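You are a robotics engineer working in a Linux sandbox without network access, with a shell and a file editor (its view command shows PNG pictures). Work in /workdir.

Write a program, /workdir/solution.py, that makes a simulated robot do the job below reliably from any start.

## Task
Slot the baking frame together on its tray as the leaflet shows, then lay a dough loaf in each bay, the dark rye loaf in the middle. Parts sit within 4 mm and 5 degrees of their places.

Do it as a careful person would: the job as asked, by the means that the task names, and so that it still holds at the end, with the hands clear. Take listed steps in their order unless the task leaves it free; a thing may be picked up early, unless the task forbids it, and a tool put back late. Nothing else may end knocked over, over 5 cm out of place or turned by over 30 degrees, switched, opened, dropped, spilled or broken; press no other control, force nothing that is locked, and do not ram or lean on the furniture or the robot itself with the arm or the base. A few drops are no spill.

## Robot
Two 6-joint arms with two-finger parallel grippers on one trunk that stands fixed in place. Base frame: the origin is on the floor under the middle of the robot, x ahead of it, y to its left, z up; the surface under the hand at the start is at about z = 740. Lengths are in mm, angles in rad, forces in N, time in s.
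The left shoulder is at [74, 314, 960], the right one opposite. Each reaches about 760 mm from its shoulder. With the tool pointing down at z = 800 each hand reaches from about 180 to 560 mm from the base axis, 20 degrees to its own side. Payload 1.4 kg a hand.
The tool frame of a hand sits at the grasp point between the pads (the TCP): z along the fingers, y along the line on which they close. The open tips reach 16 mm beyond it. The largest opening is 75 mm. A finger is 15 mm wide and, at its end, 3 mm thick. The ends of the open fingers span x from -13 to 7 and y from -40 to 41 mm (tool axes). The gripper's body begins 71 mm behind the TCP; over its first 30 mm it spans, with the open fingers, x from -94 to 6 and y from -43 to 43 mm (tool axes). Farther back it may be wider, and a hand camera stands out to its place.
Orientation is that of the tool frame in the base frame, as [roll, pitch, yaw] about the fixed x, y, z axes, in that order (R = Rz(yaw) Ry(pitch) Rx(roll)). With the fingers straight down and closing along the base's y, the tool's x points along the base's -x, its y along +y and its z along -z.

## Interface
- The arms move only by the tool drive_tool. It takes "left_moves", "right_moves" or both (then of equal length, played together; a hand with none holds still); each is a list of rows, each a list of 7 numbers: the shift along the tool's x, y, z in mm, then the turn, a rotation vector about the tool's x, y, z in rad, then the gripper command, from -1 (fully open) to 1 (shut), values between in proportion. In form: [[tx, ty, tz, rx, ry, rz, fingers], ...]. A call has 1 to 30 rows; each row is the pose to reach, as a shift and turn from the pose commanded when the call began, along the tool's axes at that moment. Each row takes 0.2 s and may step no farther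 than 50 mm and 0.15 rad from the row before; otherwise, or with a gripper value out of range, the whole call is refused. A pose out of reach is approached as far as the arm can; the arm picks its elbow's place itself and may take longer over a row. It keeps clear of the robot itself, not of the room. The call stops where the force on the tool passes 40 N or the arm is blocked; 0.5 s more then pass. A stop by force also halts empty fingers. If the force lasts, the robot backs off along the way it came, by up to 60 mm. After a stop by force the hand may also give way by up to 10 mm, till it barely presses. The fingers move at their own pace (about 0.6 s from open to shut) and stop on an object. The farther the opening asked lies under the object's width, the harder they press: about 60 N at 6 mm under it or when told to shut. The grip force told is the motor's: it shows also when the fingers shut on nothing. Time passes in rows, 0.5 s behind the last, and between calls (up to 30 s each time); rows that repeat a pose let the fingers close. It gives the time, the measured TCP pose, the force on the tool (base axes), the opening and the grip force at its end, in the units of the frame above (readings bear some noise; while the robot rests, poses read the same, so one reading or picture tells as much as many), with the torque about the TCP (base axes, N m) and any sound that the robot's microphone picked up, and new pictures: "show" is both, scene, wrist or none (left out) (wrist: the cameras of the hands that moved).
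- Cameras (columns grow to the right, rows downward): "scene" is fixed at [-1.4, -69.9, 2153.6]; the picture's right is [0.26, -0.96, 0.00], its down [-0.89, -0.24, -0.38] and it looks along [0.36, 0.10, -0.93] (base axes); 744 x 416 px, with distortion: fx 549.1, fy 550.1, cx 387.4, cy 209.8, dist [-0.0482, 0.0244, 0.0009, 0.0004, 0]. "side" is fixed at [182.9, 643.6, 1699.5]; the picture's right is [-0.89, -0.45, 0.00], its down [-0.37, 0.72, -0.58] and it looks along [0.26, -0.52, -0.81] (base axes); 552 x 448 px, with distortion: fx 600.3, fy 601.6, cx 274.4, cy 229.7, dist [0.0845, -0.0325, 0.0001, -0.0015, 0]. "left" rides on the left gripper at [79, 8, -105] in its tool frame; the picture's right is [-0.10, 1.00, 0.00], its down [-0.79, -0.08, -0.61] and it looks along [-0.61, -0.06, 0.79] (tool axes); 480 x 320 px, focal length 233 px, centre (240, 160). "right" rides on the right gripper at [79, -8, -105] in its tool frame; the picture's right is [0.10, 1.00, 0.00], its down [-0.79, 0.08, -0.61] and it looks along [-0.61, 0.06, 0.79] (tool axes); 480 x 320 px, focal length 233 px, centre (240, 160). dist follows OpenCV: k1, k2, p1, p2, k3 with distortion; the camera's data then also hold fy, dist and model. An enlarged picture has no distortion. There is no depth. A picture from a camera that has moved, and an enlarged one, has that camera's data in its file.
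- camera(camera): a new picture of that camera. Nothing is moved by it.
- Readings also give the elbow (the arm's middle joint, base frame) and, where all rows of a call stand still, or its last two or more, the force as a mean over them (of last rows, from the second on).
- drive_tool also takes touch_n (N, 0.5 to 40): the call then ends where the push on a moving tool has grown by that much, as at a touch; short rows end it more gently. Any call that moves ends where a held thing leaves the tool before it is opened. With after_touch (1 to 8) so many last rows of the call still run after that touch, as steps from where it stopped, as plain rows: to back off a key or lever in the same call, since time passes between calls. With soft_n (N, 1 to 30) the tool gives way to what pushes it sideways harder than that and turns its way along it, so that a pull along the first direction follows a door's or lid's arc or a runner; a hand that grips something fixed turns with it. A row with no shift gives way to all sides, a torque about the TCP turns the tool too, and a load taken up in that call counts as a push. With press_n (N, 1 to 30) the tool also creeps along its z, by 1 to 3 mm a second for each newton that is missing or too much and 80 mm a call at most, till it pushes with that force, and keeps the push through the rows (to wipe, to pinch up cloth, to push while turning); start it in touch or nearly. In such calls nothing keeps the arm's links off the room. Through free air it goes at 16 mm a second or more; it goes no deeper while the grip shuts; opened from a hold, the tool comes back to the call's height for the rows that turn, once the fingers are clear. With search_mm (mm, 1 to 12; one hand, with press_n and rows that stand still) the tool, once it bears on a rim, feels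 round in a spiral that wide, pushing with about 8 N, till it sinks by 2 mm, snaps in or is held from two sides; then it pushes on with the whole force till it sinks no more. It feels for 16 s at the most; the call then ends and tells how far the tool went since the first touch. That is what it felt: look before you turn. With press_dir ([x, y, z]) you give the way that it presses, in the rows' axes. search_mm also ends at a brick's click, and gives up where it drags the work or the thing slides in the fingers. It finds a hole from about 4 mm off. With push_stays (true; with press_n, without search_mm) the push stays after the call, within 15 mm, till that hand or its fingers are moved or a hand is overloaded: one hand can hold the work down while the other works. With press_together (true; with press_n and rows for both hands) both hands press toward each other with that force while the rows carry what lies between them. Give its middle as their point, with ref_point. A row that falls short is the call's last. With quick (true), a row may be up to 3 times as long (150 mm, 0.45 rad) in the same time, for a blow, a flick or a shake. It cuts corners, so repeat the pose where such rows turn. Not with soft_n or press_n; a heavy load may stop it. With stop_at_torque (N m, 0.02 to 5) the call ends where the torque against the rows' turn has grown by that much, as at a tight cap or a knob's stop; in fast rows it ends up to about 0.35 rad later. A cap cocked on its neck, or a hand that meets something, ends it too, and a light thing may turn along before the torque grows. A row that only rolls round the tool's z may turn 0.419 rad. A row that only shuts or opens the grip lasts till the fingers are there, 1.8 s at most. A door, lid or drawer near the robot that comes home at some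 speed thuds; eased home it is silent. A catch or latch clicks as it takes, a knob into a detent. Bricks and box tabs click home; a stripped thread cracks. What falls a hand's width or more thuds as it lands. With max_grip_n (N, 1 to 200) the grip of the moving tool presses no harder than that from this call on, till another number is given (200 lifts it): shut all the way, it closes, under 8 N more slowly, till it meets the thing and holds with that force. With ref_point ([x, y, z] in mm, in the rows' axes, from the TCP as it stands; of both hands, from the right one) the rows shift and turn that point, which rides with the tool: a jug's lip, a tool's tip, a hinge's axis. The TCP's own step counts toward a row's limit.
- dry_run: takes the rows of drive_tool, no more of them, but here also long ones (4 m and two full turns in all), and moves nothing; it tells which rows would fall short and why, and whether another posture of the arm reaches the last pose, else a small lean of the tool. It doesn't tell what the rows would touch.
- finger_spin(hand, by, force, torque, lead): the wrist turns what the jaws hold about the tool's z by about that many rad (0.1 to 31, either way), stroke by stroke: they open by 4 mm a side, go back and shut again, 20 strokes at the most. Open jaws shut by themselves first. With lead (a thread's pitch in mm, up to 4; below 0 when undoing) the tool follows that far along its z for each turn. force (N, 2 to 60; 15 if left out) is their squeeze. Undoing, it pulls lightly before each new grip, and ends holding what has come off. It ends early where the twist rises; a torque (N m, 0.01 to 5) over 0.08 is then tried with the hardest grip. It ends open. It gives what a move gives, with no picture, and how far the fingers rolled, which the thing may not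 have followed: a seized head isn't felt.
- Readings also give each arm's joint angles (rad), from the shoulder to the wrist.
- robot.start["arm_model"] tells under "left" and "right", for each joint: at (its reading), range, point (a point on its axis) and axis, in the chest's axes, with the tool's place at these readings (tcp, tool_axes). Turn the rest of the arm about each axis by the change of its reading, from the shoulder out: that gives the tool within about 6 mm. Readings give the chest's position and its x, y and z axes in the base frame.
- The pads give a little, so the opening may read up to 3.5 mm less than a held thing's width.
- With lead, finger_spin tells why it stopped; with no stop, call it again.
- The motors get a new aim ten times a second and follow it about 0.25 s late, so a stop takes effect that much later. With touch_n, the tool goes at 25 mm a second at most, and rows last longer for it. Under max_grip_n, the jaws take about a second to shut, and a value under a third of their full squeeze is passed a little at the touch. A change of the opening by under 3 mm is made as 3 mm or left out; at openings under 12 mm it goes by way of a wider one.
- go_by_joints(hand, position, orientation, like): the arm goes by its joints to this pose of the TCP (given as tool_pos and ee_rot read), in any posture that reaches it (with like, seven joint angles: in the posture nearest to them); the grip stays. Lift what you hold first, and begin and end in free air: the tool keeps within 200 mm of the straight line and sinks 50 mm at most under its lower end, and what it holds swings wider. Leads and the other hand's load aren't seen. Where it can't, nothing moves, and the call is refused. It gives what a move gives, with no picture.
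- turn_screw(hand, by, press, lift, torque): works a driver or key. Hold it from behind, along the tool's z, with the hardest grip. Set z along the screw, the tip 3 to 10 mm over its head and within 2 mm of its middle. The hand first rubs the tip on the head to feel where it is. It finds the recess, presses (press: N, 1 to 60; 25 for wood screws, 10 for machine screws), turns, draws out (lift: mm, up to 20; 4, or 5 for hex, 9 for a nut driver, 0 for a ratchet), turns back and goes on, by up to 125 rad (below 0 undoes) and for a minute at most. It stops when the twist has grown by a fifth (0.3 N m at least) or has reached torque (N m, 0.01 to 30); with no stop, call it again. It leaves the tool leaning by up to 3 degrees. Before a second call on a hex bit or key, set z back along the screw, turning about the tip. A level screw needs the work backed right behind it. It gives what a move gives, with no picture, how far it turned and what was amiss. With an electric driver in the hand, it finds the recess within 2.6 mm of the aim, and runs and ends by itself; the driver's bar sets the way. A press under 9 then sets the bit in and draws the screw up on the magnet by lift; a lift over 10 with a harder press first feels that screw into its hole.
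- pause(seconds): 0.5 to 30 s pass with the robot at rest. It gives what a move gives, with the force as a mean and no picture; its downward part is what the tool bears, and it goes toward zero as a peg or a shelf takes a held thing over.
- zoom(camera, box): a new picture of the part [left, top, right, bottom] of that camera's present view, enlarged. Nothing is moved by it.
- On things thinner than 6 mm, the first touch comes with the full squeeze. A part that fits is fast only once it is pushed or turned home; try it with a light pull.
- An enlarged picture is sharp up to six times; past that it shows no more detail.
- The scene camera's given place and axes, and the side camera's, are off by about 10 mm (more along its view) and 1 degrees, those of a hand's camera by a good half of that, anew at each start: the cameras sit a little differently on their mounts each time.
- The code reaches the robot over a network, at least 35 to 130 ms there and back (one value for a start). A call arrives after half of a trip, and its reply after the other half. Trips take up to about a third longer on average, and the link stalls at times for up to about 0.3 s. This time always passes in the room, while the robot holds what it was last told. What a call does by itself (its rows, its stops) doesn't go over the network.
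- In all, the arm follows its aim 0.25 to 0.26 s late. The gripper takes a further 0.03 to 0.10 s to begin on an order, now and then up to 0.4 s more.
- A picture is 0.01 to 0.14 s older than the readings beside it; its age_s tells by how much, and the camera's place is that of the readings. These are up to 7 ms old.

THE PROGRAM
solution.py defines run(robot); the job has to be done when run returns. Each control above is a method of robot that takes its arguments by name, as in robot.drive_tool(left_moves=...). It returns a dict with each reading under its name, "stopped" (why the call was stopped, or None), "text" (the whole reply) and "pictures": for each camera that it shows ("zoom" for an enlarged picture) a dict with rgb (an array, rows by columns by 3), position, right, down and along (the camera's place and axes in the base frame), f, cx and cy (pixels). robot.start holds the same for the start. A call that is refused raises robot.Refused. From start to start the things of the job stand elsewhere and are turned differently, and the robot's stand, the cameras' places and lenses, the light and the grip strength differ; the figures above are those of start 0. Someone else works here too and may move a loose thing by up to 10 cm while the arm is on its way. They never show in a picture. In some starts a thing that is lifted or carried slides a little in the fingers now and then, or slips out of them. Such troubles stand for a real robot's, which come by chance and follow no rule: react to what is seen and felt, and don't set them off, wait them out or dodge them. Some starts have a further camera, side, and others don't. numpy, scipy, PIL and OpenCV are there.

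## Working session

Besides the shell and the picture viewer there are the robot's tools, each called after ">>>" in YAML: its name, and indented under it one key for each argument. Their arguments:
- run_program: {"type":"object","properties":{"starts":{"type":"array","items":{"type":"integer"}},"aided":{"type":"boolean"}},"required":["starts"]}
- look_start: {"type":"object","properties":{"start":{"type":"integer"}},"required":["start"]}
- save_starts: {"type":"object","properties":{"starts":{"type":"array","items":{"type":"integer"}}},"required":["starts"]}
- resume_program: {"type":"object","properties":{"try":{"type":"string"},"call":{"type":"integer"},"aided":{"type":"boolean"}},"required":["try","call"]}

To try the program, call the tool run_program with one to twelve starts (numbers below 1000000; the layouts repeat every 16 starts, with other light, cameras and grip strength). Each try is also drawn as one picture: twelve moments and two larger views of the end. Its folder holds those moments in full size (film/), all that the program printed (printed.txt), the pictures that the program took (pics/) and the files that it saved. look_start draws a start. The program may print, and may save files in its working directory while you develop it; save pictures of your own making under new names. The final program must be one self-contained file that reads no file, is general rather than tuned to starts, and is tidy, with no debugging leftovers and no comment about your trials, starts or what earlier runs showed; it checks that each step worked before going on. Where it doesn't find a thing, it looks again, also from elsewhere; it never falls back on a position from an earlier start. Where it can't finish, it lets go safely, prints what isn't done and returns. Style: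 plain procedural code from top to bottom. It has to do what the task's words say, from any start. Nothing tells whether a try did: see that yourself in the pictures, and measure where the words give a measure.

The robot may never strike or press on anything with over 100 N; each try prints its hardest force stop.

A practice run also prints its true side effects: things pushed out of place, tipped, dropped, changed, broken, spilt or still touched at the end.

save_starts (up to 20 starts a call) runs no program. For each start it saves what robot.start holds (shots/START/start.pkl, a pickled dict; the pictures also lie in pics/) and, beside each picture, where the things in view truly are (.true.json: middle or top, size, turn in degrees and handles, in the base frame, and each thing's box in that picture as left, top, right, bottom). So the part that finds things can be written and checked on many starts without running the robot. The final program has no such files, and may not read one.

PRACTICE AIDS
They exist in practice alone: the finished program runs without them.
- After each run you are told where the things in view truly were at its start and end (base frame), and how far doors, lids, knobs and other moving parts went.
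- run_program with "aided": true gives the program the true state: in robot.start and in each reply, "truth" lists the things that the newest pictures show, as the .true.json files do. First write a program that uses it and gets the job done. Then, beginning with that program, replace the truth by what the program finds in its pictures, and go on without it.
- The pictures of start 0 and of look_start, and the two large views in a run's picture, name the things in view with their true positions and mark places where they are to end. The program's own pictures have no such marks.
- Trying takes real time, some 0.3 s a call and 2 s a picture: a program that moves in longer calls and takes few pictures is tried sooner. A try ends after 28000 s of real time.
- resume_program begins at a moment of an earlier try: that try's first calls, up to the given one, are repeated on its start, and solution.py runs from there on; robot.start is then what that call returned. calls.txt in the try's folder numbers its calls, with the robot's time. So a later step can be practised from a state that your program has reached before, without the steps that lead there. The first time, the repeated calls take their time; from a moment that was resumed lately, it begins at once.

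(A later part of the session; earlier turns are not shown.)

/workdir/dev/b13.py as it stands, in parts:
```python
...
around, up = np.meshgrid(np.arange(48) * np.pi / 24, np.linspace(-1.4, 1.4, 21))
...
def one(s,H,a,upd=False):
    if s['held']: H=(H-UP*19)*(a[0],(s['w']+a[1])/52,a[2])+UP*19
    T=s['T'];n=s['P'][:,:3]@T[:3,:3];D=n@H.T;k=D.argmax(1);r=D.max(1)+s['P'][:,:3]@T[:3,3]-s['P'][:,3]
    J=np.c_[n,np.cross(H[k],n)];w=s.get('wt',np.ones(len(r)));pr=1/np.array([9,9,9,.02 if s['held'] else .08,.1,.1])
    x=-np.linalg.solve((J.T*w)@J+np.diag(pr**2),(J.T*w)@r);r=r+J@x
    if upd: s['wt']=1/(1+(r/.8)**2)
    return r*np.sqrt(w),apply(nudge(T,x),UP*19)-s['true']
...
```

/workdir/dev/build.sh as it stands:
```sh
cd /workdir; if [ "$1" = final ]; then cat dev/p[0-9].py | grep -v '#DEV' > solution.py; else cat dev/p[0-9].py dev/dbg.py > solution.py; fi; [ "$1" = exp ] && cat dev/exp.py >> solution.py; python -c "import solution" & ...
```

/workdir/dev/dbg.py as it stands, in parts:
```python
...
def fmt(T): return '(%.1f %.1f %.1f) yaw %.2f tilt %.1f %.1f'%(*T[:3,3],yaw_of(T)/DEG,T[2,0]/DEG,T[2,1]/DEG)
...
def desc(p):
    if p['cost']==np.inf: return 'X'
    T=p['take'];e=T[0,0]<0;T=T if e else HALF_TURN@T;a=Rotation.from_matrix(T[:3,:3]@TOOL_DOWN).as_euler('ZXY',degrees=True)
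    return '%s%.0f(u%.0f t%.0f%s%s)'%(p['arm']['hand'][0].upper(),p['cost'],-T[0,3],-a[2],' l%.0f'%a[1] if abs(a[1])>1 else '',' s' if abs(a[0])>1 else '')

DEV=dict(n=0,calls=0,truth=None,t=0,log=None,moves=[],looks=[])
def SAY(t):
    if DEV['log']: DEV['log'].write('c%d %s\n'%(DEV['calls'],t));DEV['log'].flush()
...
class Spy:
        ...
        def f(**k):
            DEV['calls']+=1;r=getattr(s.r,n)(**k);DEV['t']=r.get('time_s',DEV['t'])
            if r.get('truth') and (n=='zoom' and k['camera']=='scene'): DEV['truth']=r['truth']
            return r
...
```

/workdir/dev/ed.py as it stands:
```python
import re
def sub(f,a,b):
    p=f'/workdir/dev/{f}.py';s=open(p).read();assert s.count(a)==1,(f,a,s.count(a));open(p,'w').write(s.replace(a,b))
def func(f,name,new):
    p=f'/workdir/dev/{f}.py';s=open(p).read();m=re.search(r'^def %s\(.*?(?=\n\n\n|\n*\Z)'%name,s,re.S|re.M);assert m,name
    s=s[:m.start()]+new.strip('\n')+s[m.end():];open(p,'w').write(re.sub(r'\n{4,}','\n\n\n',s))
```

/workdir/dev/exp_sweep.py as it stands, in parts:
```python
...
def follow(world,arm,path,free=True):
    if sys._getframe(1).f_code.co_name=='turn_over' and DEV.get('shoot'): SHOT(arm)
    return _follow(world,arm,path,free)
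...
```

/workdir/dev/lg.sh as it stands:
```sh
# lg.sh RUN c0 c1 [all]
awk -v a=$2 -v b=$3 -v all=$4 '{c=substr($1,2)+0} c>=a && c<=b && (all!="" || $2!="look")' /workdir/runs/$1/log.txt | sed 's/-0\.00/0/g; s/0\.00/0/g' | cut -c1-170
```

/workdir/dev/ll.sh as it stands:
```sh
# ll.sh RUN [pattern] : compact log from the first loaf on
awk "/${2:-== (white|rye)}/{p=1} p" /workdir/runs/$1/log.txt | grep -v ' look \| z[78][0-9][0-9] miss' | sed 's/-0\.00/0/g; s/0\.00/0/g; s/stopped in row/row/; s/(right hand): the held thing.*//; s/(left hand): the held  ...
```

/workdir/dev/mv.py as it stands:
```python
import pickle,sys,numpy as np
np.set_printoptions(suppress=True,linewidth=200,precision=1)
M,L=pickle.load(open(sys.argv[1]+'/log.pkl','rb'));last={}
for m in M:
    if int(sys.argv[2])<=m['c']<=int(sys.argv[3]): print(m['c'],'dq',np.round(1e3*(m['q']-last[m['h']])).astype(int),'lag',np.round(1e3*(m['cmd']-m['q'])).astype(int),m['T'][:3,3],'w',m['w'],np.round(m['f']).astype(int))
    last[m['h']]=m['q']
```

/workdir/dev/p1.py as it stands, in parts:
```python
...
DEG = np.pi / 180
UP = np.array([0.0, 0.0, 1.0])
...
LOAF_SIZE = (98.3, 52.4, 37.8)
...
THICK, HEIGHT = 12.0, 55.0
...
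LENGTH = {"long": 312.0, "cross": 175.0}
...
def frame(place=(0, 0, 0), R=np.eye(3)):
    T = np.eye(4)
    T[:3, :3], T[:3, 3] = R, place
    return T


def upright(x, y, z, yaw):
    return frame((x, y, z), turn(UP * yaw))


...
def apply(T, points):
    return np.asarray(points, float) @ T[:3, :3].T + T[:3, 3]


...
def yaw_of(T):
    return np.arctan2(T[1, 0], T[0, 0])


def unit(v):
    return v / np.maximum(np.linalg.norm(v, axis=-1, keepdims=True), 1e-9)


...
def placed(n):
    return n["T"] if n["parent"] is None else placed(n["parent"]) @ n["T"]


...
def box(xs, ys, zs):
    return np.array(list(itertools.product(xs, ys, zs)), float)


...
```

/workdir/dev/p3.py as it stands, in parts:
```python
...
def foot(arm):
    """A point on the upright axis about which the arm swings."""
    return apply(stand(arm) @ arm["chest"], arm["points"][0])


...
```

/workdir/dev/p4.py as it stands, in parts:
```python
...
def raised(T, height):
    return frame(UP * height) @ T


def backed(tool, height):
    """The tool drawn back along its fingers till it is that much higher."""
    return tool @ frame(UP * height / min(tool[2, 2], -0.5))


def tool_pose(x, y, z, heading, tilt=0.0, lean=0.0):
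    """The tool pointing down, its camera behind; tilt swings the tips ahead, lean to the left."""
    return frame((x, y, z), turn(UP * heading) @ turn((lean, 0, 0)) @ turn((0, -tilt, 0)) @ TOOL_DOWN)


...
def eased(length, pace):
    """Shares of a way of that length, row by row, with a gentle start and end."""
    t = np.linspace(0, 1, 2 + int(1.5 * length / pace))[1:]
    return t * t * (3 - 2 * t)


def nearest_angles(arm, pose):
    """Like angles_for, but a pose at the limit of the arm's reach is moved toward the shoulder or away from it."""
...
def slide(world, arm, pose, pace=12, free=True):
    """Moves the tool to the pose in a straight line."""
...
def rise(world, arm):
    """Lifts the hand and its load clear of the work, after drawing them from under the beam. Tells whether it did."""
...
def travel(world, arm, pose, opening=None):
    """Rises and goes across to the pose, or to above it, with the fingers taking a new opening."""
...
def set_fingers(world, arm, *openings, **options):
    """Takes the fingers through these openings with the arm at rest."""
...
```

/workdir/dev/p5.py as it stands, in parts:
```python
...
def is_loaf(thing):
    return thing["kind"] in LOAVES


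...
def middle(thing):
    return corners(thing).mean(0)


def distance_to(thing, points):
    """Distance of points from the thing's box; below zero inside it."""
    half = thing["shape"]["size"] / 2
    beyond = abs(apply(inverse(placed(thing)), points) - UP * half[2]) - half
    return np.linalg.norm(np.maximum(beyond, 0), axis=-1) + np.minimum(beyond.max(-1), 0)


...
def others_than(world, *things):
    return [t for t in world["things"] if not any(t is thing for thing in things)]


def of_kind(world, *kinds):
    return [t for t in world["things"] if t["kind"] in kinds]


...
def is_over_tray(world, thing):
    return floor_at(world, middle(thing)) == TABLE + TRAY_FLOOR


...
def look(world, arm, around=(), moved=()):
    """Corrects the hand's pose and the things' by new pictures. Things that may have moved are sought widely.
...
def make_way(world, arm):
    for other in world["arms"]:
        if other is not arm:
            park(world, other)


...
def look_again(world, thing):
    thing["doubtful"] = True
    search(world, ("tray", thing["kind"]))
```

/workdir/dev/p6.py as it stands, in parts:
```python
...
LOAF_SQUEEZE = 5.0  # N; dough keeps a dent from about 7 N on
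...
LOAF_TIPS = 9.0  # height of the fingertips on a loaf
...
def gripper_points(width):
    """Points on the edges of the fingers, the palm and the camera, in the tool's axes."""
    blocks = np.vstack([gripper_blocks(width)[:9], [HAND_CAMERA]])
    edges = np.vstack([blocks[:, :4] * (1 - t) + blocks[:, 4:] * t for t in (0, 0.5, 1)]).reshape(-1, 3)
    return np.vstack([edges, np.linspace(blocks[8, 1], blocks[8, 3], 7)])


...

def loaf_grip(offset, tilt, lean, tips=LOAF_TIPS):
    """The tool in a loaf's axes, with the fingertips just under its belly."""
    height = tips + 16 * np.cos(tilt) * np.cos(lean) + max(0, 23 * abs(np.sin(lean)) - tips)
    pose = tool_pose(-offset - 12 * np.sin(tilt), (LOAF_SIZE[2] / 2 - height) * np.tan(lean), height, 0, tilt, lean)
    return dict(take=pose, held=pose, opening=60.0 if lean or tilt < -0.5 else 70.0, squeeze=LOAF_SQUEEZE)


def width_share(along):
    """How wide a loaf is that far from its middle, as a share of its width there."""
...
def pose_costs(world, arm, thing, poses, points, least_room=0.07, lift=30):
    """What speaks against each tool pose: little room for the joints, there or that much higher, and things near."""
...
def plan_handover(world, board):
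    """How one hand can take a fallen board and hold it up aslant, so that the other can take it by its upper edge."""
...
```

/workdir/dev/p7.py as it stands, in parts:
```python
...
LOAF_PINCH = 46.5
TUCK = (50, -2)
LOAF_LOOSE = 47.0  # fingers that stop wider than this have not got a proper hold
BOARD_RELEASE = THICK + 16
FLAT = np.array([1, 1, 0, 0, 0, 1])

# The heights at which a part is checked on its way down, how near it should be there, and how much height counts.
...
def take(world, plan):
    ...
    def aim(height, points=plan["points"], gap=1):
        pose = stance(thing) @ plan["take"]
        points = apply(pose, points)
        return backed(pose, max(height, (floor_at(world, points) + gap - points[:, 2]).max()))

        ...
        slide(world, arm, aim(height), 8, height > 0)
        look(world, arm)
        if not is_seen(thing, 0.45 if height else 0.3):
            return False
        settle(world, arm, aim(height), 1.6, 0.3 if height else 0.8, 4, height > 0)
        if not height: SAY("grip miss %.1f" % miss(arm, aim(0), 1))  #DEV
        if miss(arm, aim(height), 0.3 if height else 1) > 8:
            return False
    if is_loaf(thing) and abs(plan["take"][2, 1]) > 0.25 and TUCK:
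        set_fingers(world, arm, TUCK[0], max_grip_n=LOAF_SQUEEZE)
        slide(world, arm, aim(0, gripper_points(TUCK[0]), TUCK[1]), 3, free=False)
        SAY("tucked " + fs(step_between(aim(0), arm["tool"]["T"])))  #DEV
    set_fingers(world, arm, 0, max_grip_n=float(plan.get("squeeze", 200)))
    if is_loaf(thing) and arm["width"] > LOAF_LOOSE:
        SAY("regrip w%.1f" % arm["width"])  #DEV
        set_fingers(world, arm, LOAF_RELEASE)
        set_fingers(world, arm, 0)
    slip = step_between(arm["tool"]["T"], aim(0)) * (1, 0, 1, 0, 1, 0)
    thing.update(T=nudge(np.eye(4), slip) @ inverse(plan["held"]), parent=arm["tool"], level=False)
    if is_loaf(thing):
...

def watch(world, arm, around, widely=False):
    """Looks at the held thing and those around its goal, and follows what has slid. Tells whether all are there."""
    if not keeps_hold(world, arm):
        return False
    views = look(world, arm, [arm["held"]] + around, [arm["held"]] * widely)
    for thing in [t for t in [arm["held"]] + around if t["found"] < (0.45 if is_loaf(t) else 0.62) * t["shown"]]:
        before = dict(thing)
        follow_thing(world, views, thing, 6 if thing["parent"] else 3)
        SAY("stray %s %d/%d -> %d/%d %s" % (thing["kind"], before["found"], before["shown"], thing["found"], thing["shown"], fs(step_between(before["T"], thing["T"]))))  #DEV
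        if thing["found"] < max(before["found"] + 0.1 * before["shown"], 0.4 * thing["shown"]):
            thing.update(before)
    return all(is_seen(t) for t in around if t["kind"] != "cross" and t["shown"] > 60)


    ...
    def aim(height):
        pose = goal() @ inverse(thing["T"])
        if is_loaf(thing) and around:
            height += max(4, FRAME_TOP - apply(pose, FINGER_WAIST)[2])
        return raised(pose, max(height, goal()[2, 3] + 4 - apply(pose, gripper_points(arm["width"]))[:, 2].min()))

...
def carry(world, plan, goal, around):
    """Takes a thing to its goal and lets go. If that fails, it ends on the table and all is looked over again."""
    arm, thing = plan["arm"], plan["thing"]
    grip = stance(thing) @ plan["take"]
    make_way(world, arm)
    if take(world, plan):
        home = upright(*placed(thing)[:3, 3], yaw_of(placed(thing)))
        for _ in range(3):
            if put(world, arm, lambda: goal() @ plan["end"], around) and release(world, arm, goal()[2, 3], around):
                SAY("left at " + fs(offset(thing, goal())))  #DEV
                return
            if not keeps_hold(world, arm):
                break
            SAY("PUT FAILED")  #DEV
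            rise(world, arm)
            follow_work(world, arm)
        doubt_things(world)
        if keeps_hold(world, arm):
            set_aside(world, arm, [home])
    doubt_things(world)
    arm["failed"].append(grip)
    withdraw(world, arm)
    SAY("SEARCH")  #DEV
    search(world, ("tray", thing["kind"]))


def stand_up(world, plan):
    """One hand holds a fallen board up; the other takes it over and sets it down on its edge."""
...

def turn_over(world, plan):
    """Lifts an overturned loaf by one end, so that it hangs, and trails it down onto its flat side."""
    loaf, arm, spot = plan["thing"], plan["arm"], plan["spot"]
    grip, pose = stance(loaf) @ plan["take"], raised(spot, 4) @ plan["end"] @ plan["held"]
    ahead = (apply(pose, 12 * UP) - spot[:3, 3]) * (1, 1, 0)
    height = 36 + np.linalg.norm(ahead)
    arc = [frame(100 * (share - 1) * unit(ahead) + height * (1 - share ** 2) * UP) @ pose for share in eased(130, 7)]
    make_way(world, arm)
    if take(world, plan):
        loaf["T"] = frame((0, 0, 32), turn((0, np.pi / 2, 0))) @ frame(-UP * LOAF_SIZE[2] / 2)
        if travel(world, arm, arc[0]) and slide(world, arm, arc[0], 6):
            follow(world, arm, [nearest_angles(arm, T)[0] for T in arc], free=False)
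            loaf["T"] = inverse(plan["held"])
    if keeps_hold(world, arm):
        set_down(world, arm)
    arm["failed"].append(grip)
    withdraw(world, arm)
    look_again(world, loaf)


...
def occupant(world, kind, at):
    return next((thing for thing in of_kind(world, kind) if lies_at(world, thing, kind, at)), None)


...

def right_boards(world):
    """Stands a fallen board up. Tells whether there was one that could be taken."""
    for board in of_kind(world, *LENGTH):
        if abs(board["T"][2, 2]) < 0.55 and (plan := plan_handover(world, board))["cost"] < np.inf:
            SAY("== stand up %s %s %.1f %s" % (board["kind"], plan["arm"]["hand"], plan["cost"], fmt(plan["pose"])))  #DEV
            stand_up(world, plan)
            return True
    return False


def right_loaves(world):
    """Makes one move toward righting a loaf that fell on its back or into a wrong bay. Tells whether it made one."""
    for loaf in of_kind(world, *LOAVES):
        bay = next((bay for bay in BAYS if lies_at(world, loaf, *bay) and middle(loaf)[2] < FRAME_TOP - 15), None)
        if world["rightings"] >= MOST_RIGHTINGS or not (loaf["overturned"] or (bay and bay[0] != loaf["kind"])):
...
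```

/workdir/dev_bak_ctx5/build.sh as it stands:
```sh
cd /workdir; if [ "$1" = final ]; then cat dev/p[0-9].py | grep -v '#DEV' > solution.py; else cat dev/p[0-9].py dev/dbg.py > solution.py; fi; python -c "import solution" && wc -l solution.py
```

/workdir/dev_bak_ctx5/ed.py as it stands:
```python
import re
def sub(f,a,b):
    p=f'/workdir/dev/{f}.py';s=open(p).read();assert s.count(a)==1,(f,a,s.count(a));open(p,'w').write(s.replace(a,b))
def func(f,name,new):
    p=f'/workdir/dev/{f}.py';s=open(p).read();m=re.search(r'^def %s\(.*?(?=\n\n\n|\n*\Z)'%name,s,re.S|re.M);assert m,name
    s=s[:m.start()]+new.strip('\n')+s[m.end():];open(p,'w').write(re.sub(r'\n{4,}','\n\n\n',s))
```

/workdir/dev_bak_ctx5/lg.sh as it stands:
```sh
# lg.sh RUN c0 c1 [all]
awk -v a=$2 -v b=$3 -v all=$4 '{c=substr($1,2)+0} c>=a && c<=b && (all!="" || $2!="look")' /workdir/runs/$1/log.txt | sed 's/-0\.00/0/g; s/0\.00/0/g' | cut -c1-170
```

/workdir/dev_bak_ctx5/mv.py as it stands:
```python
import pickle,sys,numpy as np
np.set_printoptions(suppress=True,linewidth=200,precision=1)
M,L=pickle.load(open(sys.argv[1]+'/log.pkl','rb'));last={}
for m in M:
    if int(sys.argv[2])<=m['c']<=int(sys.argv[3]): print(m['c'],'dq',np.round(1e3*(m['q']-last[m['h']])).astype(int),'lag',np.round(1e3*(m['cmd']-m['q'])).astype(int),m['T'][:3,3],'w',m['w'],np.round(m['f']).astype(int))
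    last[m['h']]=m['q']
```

```bash
cd /workdir; cat > /tmp/e5.py <<'EOF'
exec(open('/workdir/dev/ed.py').read())
sub('p7','TUCK = (50, -2)\n','')
sub('p7','''    if is_loaf(thing) and abs(plan["take"][2, 1]) > 0.25 and TUCK:
        set_fingers(world, arm, TUCK[0], max_grip_n=LOAF_SQUEEZE)
        slide(world, arm, aim(0, gripper_points(TUCK[0]), TUCK[1]), 3, free=False)
''','''    if is_loaf(thing) and abs(plan["take"][2, 1]) > 0.35:  # leaning fingers get deep enough only when nearly shut
        set_fingers(world, arm, 50.0, max_grip_n=LOAF_SQUEEZE)
        slide(world, arm, aim(0, gripper_points(50), -2), 3, free=False)
''')
func('p6','loaf_grip','''
def loaf_grip(offset, tilt, lean, tips=LOAF_TIPS):
    """The tool in a loaf's axes, with the fingertips just under its belly."""
    height = max(tips, 23 * abs(np.sin(lean))) + 16 * np.cos(tilt) * np.cos(lean)
    back = offset + 12 * np.sin(tilt) - 8 * np.sin(lean) ** 2
    pose = tool_pose(-back, (LOAF_SIZE[2] / 2 - height) * np.tan(lean), height, 0, tilt, lean)
    return dict(take=pose, held=pose, opening=60.0 if lean or tilt < -0.5 else 70.0, squeeze=LOAF_SQUEEZE)
''')
EOF
python /tmp/e5.py; sh dev/lg.sh 032_start162 33 129 1 | cut -c1-120 | grep -v " z7"; python dev/mv.py runs/032_start162 108 113; python -c "
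import cv2,numpy as np,glob
fs=[f for f in sorted(glob.glob('runs/032_start162/l*.jpg')) if 64<int(f[-7:-4])<116];print([f[-7:-4] for f in fs])"
```

```text
c33   look 412/423 363/369 405/414 r d[-0.2 0.3 0.0 | 0.01 0.02 -0.02] t:0.96
c33 == long -63.5 R6(u20 t32 l-12)
c37   look 377/381 539/591 324/346 r d[0.5 -0.6 -1.1 | 0.23 0.12 -0.25] l:0.96
c39   look 326/354 r d[0.8 -0.4 -0.2 | 0.15 0.04 0.02]
c42   look 330/355 r d[0.7 0.1 -0.1 | 0.10 0 0]
c42 grip miss 1.7
c44 STOPPED stopped in row 9 (right hand): the held thing left the tool; the commanded 
c44 DROPPED width 0.0
c45 SEARCH
c52 found long 0.71 0.87 (600.6 -30.3 740.0) yaw 85.52 tilt 0.0 0.0
c61   look 230/274 r d[-1.5 0.9 1.1 | -0.01 -0.28 0.23]
c63   look 254/283 r d[-1.3 -0.6 -0.5 | 0.04 -0.19 -0.18]
c63   look 255/257 174/189 127/130 127/129 l:0.97
c63 examined long 685/706 (600.4 -30.4 739.5) yaw 85.55 tilt 0.0 -0.1
c63 == long -63.5 R9(u-20 t-24 l12)
c68   look 401/415 458/522 206/229 r d[-0.4 0.5 -0.3 | 0.06 -0.07 0.14] l:0.96
c70   look 208/227 r d[0.2 -1.5 1.0 | 0.07 -0.05 0.03]
c72   look 218/232 r d[0.3 0.2 -0.3 | 0.04 0.01 0.06]
c72 grip miss 0.4
c79   look 408/409 222/370 106/262 r d[0.5 -0.1 0.2 | 0.01 0.06 0.07] l:0.94
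c79 in hand [0.4 -0.1 0.4 | -0.05 -0.03 -0.22] w11.6
c84   look 410/412 159/198 141/308 r d[-0.2 -1.7 1.3 | -0.02 -0.06 -0.08]
c90   look 409/412 176/207 90/215 r d[0.0 -2.0 1.2 | -0.06 -0.04 -0.01]
c98   look 408/412 178/210 87/211 r d[-0.2 -1.7 0.9 | -0.06 -0.07 0.01]
c102   look 409/412 175/210 104/231 r d[0.2 -1.6 1.2 | -0.05 -0.01 -0.01]
c108   look 474/479 172/199 152/320 r d[0.4 -0.8 0.9 | 0.16 0.10 -0.08] l:0.95
c108 left at [0.4 1.4 0.0 | 0 0 -0.29]
c108 == long 63.5 R13(u20 t16 l-36)
c113   look 72/171 215/378 139/230 r d[-0.1 0.8 0.3 | -0.21 0.04 -0.34] l:0.38
c113 SEARCH
c119 lost long 0.48 186/414
c119 found long 0.93 0.93 (671.3 -31.1 746.8) yaw 98.70 tilt -0.0 57.3
c127   look 212/234 r d[0.9 -1.1 0.5 | 0.03 0.06 0.11]
c129   look 264/282 r d[-0.1 0.2 0.1 | -0.04 0.02 -0.11]
c129   look 343/346 183/248 104/108 113/117 l:0.98
c129 examined long 745/821 (670.0 -30.6 746.8) yaw 98.70 tilt -0.0 57.3
c129 == long -63.5 L3(u-0 t32)
109 dq [ -11  202 -512   25 -130 1931] lag [  5 -31  10 -13  -9  17] [569.7 -55.3 862.2] w 51.6 [11  3 -1]
110 dq [  20 -194  502 -509 -104 1417] lag [ -4 -33   9 -14  -9  11] [629.4 -83.5 859.6] w 51.6 [ 9  3 -1]
['068', '070', '072', '079', '084', '090', '098', '102', '108', '113']
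```

View /workdir/runs/032_start162/film.png

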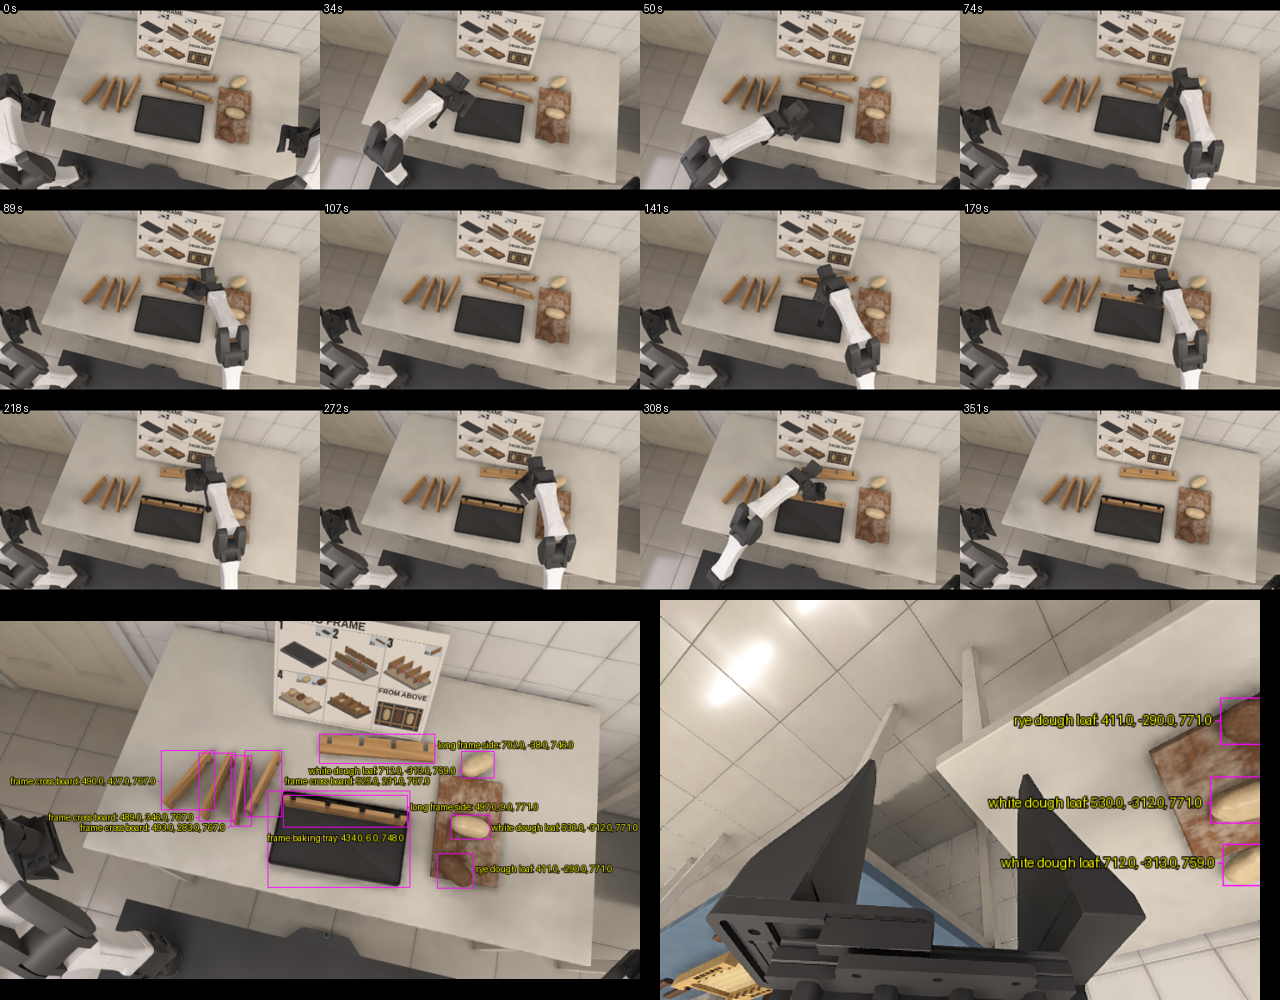

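```bash
cd /workdir; cat > /tmp/e6.py <<'EOF'
exec(open('/workdir/dev/ed.py').read())
open('/workdir/dev/p6.py','a').write('''

def plan_pull(world, board):
    """Where shut fingers can press on an end of a fallen board, and how far they can draw it toward the shoulder."""
    best = dict(cost=np.inf)
    for arm, end in itertools.product(world["arms"], (-1, 1)):
        along = end * board["T"][:3, 0]
        tip = middle(board) + along * LENGTH[board["kind"]] / 2
        point = tip - 42 * along + UP * THICK / 2
        inward = unit((foot(arm) - point) * (1, 1, 0))
        track = tip + np.outer(np.arange(20, 90, 5), inward)
        length = 20 + 5 * np.cumprod(np.min([distance_to(t, track) for t in others_than(world, board)], 0) > 30).sum()
        leans = np.arange(-55, 56, 5) * DEG
        poses = [tool_pose(*point, np.arctan2(*inward[[1, 0]]) + np.copysign(np.pi / 2, lean), 0, lean) for lean in leans]
        poses = poses @ frame(-16 * UP)
        costs = pose_costs(world, arm, board, poses, gripper_points(0)) + 8 * abs(leans) - length / 8
        if costs.min() < best["cost"]:
            best = dict(arm=arm, thing=board, pose=poses[costs.argmin()], pull=length * inward, cost=costs.min())
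    return best
''')
sub('p7','''def turn_over(''','''def pull_nearer(world, plan):
    """Presses the fingertips on a fallen board and slides it over the table."""
    arm, pose = plan["arm"], plan["pose"]
    make_way(world, arm)
    if travel(world, arm, backed(pose, 60), 1.0):
        look(world, arm)
        if slide(world, arm, raised(pose, 12), 8):
            path = [raised(pose, -depth) for depth in np.linspace(-8, PRESS_DEPTH, 8)]
            path += [frame(share * plan["pull"]) @ path[-1] for share in eased(np.linalg.norm(plan["pull"]), 6)]
            follow(world, arm, [nearest_angles(arm, T)[0] for T in path], free=False)
            SAY("pulled " + fmt(arm["tool"]["T"]) + " from " + fmt(pose))  #DEV
    rise(world, arm)
    look_again(world, plan["thing"])


def turn_over(''')
sub('p7','BOARD_RELEASE = THICK + 16\n','BOARD_RELEASE = THICK + 16\nPRESS_DEPTH = 30.0  # the soft arm presses with a few newtons when it aims this far into what it touches\n')
func('p7','right_boards','''
def right_boards(world):
    """Makes one move toward standing a fallen board up. Tells whether it made one."""
    for board in [t for t in of_kind(world, *LENGTH) if abs(t["T"][2, 2]) < 0.55]:
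        if (plan := plan_handover(world, board))["cost"] < np.inf:
            SAY("== stand up %s %s %s" % (board["kind"], desc(plan), fmt(plan["pose"])))  #DEV
            stand_up(world, plan)
            return True
        if (plan := plan_pull(world, board))["cost"] < np.inf:
            SAY("== pull %s %.1f %s" % (plan["arm"]["hand"], plan["cost"], plan["pull"]))  #DEV
            pull_nearer(world, plan)
            return True
    return False
''')
sub('p7','''def watch(''','''def ease_out(world, arm):
    """Begins to lift a board away from any neighbour that stands so close that it could be toppled."""
    board = arm["held"]
    outline = apply(placed(board), box(np.linspace(-0.5, 0.5, 30) * LENGTH[board["kind"]], (0,), (5, HEIGHT - 5)))
    shifts = np.outer((0, -6, 6, -12, 12, -18, 18), unit(placed(board)[:3, 1] * (1, 1, 0)))
    gaps = [distance_to(t, outline + shifts[:, None]).min(1) for t in others_than(world, board) if t["kind"] in LENGTH]
    shift = shifts[np.min(gaps + [np.full(len(shifts), 22)], 0).argmax()]
    if shift.any() and not is_over_tray(world, board):
        SAY("ease out %s" % shift)  #DEV
        slide(world, arm, frame(shift + 20 * UP) @ arm["tool"]["T"], 6, free=False)


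def watch(''')
sub('p7','''        home = upright(*placed(thing)[:3, 3], yaw_of(placed(thing)))
''','''        home = upright(*placed(thing)[:3, 3], yaw_of(placed(thing)))
        if not is_loaf(thing):
            ease_out(world, arm)
''')
EOF
python /tmp/e6.py; cp dev/exp.py dev/exp_lean.py; cat > dev/exp.py <<'EOF'
# experiment: the second long side is dropped
_put=put
def put(world,arm,goal,around):
    t=arm['held']
    if t['kind']=='long' and occupant(world,'long',-63.5) and not DEV.get('f'):
        DEV['f']=1;SAY('== LET FALL');T=arm['tool']['T'];slide(world,arm,raised(T,30));set_fingers(world,arm,70);slide(world,arm,backed(T,90));set_fingers(world,arm,0)
        return False
    return _put(world,arm,goal,around)
_bring=bring
def bring(world,kind,at):
    if kind=='long': _bring(world,kind,at)
EOF
sh dev/build.sh exp
```

```text
2354 solution.py
```

>>> run_program:
  starts: [2,12]
  aided: true

```text
start 2: the program ran to its end; ended at 1738 s after 783 calls; force stops 0; side effects: none; picture: runs/034_start2/film.png
truly, at the start (base frame, mm): frame baking tray middle [434.0, 6.0, 748.0], turned -87.0 degrees; long frame side middle [586.0, -40.0, 767.0], turned -96.0 degrees; long frame side middle [665.0, -44.0, 767.0], turned -77.0 degrees; frame cross board middle [525.0, 231.0, 767.0], turned -11.0 degrees; frame cross board middle [493.0, 283.0, 767.0], turned 6.0 degrees; frame cross board middle [489.0, 346.0, 767.0], turned -7.0 degrees; frame cross board middle [490.0, 427.0, 767.0], turned -22.0 degrees; rye dough loaf middle [411.0, -290.0, 771.0], turned 58.0 degrees; white dough loaf middle [530.0, -312.0, 771.0], turned -92.0 degrees; white dough loaf middle [712.0, -313.0, 759.0], turned 133.0 degrees; floured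 loaf board middle [530.0, -312.0, 746.0], turned -87.0 degrees
truly, at the end (base frame, mm): frame baking tray middle [434.0, 6.0, 748.0], turned -87.0 degrees; long frame side middle [459.0, 108.0, 780.0], turned -92.0 degrees; long frame side middle [660.0, 0.0, 746.0], turned -68.0 degrees; frame cross board middle [522.0, 247.0, 746.0], turned -3.0 degrees; frame cross board middle [356.0, -136.0, 762.0], turned 100.0 degrees; frame cross board middle [478.0, 380.0, 746.0], turned -14.0 degrees; frame cross board middle [510.0, -203.0, 752.0], turned -177.0 degrees; rye dough loaf middle [411.0, -290.0, 771.0], turned 58.0 degrees; white dough loaf middle [530.0, -312.0, 771.0], turned -92.0 degrees; white dough loaf middle [712.0, -313.0, 759.0], turned 133.0 degrees; floured loaf board middle [530.0, -312.0, 746.0], turned -87.0 degrees
solution.py:2154: UserWarning: Gimbal lock detected. Setting third angle to zero since it is not possible to uniquely determine all angles.
  if right_boards(world) or (kind in LOAVES and right_loaves(world)):
Not in place: the long side -64 mm from the tray's middle; the long side +64 mm from the tray's middle; the cross board -132 mm from the tray's middle; the cross board -44 mm from the tray's middle; the cross board +44 mm from the tray's middle; the cross board +132 mm from the tray's middle; the white loaf +88 mm from the tray's middle; the rye loaf +0 mm from the tray's middle; the white loaf -88 mm from the tray's middle.
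calls 783 real 1684

start 12: the program ran to its end; ended at 4247 s after 1323 calls; force stops 0; side effects: frame side0 on the floor; frame side1 is still touched; picture: runs/034_start12/film.png
truly, at the start (base frame, mm): frame baking tray middle [478.0, -84.0, 748.0], turned -97.0 degrees; long frame side middle [646.0, -115.0, 767.0], turned -95.0 degrees; long frame side middle [690.0, -92.0, 767.0], turned -90.0 degrees; frame cross board middle [544.0, 129.0, 767.0], turned -2.0 degrees; frame cross board middle [565.0, 178.0, 767.0], turned 2.0 degrees; frame cross board middle [604.0, 248.0, 767.0], turned -5.0 degrees; frame cross board middle [513.0, 339.0, 767.0], turned 25.0 degrees; rye dough loaf middle [392.0, -478.0, 765.0], turned -80.0 degrees; white dough loaf middle [456.0, -341.0, 771.0], turned -77.0 degrees; white dough loaf middle [694.0, -362.0, 767.0], turned -107.0 degrees; floured loaf board middle [541.0, -398.0, 746.0], turned -84.0 degrees
truly, at the end (base frame, mm): frame baking tray middle [450.0, 130.0, 758.0], turned 154.0 degrees; long frame side middle [-56.0, -350.0, 30.0], turned -67.0 degrees; long frame side middle [64.0, -77.0, 296.0], turned -58.0 degrees; frame cross board middle [548.0, 153.0, 746.0], turned -13.0 degrees; frame cross board middle [497.0, 250.0, 767.0], turned -22.0 degrees; frame cross board middle [412.0, -82.0, 767.0], turned 68.0 degrees; frame cross board middle [513.0, 339.0, 767.0], turned 25.0 degrees; rye dough loaf middle [396.0, -478.0, 759.0], turned -81.0 degrees; white dough loaf middle [544.0, -307.0, 771.0], turned -90.0 degrees; white dough loaf middle [772.0, -389.0, 765.0], turned -98.0 degrees
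solution.py:2154: UserWarning: Gimbal lock detected. Setting third angle to zero since it is not possible to uniquely determine all angles.
  if right_boards(world) or (kind in LOAVES and right_loaves(world)):
Not in place: the long side -64 mm from the tray's middle; the long side +64 mm from the tray's middle; the cross board -132 mm from the tray's middle; the cross board -44 mm from the tray's middle; the cross board +44 mm from the tray's middle; the cross board +132 mm from the tray's middle; the white loaf +88 mm from the tray's middle; the rye loaf +0 mm from the tray's middle; the white loaf -88 mm from the tray's middle.
calls 1323 real 5796
```

```bash
cd /workdir; for s in 2 12; do sh dev/ll.sh 034_start$s "==" 420 | head -12 | sed 's/ | [^]]*\]/]/g'; done
```

```text
c33   long -63.5 R6(u20 t32 l-12); gm 0.8; ease out [-11.9 1.1 -0. ]; in hand [2.7 -0.2 -2] w11.5; left at [0.1 0.1 0];
c74   long 63.5 R12(u20 t16 l-36); gm 1.5;
c87   LET FALL; SHORT row 1 (row 1: the arm is stretched; short by 0 mm and 0.07 rad); SHORT row 1 (row 1: the arm is stretched; short by 19 mm and 0.07 rad); DROPPED width 0.0; SEARCH; found long 0.9 0.9 (672.9 -20.3 744.5) yaw 99.5 tilt 0.3 57.3; examined long 712/736 (672.8 -21.8 746.4) yaw 99.6 tilt 0.1 57.3;
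c110   pull left -4.9 [-85.2 28.8 0. ]; pulled (596.8 124.6 749.9) yaw 71.4 tilt 0.1 42.8 from (670.2 98.8 763.6) yaw 71.3 tilt 0 40.5; lost long 0.4 90/338; found long 0.8 0.9 (487.5 24.7 744.6) yaw 93.7 tilt -1.7 -55.9; examined long 712/733 (670.2 -19.8 746.4) yaw 100.2 tilt 0.1 57.3; examined long 771/801 (487.3 24.8 750.1) yaw 94.1 tilt 0 -57.3;
c147   pull left -4.9 [-85.4 28.1 0. ]; pulled (593 128.5 749.4) yaw 72.1 tilt -0.1 43 from (666.4 100.9 763.5) yaw 71.7 tilt 0 40.5; examined long 708/729 (669.9 -19 745.6) yaw 100.2 tilt 0.1 57.3;
c170   stand up long R3(u-72 t-0 l-90 s) (340 0 859.0) yaw -22.5 tilt 0 -40.5; gm 0.6; takeover 0.1; gm 0.9; set aside inf (570 40 740.0) yaw 90; in hand [0.6 0.3 -0.8] w11.7; SEARCH; examined long 696/730 (496.7 77.5 751.1) yaw 89.3 tilt 2.5 0.2;
c228   pull left -4.9 [-85.5 28. 0. ]; pulled (594.3 128.4 748.8) yaw 71.8 tilt -0.1 43 from (666.4 101.5 763.2) yaw 71.8 tilt 0 40.5; lost long 0.4 140/320; found long 0.8 0.9 (492.9 76.4 747.6) yaw 89.1 tilt 0.2 -56.4; examined long 714/730 (669.2 -17.7 746.3) yaw 100 tilt 0 57.3; examined long 835/871 (491.5 76.6 757.0) yaw 89.6 tilt 2.5 -57.2;
c264   pull left -4.9 [-85.5 27.8 0. ]; pulled (592.6 129.5 749.2) yaw 72.3 tilt -0 43 from (665.9 103 763.4) yaw 71.9 tilt 0 40.5; examined long 712/731 (667.6 -15.9 745.9) yaw 100.3 tilt 0 57.3;
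c287   stand up long L2(u-70 t-0 l90) (340 0 859.0) yaw -157.5 tilt 0 -40.5; gm 1.8; takeover 0.0; gm 1.0; set aside inf (570 40 740.0) yaw 90; in hand [1.1 -0.2 -0.8] w11.7; SEARCH; lost long 0.4 151/349; found long 0.8 0.9 (453.7 -30.8 748.4) yaw 90.5 tilt -3.7 -56.4; examined long 855/864 (452.6 -30.2 757.2) yaw 90.7 tilt -2.5 -57.2;
c351   pull left -5 [-85.5 27.8 0. ]; pulled (590.3 130.6 748.2) yaw 72.3 tilt -0.1 42.9 from (663.7 104.5 763.4) yaw 71.9 tilt 0 40.5; examined long 714/730 (666.6 -15.1 746.1) yaw 100.7 tilt 0 57.3;
c377   stand up long R3(u-67 t-0 l90 s) (340 -90 859.0) yaw 22.5 tilt 0 -40.5; gm 1.0; takeover 1.5; gm 1.1; set aside inf (570 40 740.0) yaw 90; in hand [-3.6 -0.4 -1.5] w11.7; SEARCH; lost cross 0.5 54/152; lost cross 0.4 48/156; lost cross 0.5 81/194; found cross 0.8 0.8 (481.8 449.6 752.0) yaw 162 tilt 0.9 56.1; found cross 0.7 0.9 (482.7 303.7 745.5) yaw -3.4 tilt 2.1 -57.1; found cross 0.8 0.8 (477

c34   long -63.5 R7(u20 t24 l-18); gm 3.1; ease out [-5.9 0.5 -0. ]; in hand [4.6 0.5 -1.6] w11.5; left at [0.1 -0.3 -0];
c73   long 63.5 R10(u20 t16 l-36); gm 1.8;
c86   LET FALL; DROPPED width 0.0; SEARCH; found long 0.8 0.9 (732.7 -92.1 746.0) yaw 91.5 tilt -0.3 -57.2; examined long 765/777 (733.1 -92.6 745.9) yaw 91.6 tilt 0.1 -57.3;
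c107   pull right -6.4 [-89.1 -12.5 0. ]; pulled (630.7 -219.2 755.5) yaw -82 tilt -0.1 -32.4 from (700.9 -208.4 765.8) yaw -82 tilt 0 -28.6; lost long 0 0/479; found long 0.8 0.9 (639.3 -125.8 746.8) yaw 80.6 tilt -0.5 -57.3; examined long 680/699 (639.3 -126.1 745.5) yaw 80.7 tilt 0.1 -57.3;
c129   stand up long R6(u-70 t-0 l-90) (340 -90 859.0) yaw -22.5 tilt 0 -40.5; gm 1.1; SEARCH; found long 0.8 0.9 (630.5 -130.7 745.6) yaw 83 tilt -0.5 -57.3; examined long 646/655 (630.5 -130.9 745.3) yaw 83 tilt 0 -57.3;
c166   stand up long R7(u-75 t-0 l-90 s) (400 90 859.0) yaw 0 tilt 0 -40.5; gm 1.6; SEARCH; found long 0.8 0.9 (623.8 -185.7 748.5) yaw 85 tilt -3.8 -57.2; examined long 614/713 (623.6 -185.2 752.3) yaw 85.1 tilt -2.4 -57.2; examined long 608/651 (533.7 -145.6 765.1) yaw 83.8 tilt -7.5 -0.2;
c215   stand up long R3(u-72 t-0 l-90 s) (340 90 900.2) yaw 0 tilt 0 -40.5; gm 3.4; stray long 115/559 -> 81/489 [-20.4 0 -7.2]; takeover 0.0; SEARCH; lost tray 0.1 15/173; lost cross 0 0/206; lost cross 0 6/194; lost cross 0.5 92/187; lost white 0 2/96; lost white 0.2 21/91; lost long 0.3 99/347; found tray 0.7 0.9 (459.3 133.2 740.0) yaw 153.4 tilt 0 -0.0; found long 0.8 0.9 (618.9 -168.1 745.7) yaw 86.
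c394   stand up cross L7(u-33 t-164 l84 s) (340 0 871.4) yaw 22.5 tilt 0 40.5; gm 2.2; takeover 3.5; gm 1.7; set aside 3.4 (450 -110 740.0) yaw 45.0; in hand [7.2 0.1 -13.5] w11.5; SEARCH; found cross 0.6 0.5 (201.2 -183.6 740.0) yaw 113.1; examined cross 95/278 (202.4 -187.1 794.0) yaw 116.4 tilt -9.7 1.3;
c457   stand up cross L8(u47 t-0 l90 s) (340 0 871.9) yaw 45 tilt 0 40.5; gm 1.3; takeover 3.2; gm 0.6; set aside 3.5 (450 -170 740.0) yaw 45.0; in hand [-1.8 -0 1.5] w11.5; SEARCH; found cross 0.6 0.6 (208.7 -200.9 740.0) yaw 113.1; examined cross 98/278 (187.2 -200 749.0) yaw 114.1 tilt -3.6 41.0;
c518   stand up long R2(u-70 t-0 l-90) (340 -90 872.1) yaw -22.5 tilt 0 -40.5; gm 2.2; takeover 0.0; gm 1.8; set aside inf (540 -260 740.0) yaw 0; in hand [0.9 -0.1 -2.5] w11.5; SEARCH; lost cross 0.4 69/152; lost cross 0.4 55/201; lost long 0.1 60/482; found long 0.5 0.6 (441.4 -264 746.8) yaw 44.1 tilt 0.7 -57.3; found cross 0.7 0.8 (428.9 -91.7 745.2) yaw 40.8 tilt -0.7 57.1; found cross 0.6 0.6 (208
c662   stand up cross R7(u48 t-0 l-90 s) (340 0 873.3) yaw 135 tilt 0 40.5; gm 1.2; takeover 1.8; gm 1.4; set aside 4 (510 250 740.0) yaw 157.5; in hand [-0.6 0.1 -0.5] w11.5; SEARCH; lost long 0 0/308; lost cross 0 0/315; found cross 0.6 0.6 (208.6 -200.4 740.0) yaw 113.5; examined long 282/639 (440.8 -263.6 745.1) yaw 44.3 tilt 0.6 -57.3; examined cross 91/278 (209.4 -199.4 739.3) yaw 113.4 tilt 0.1 -
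```

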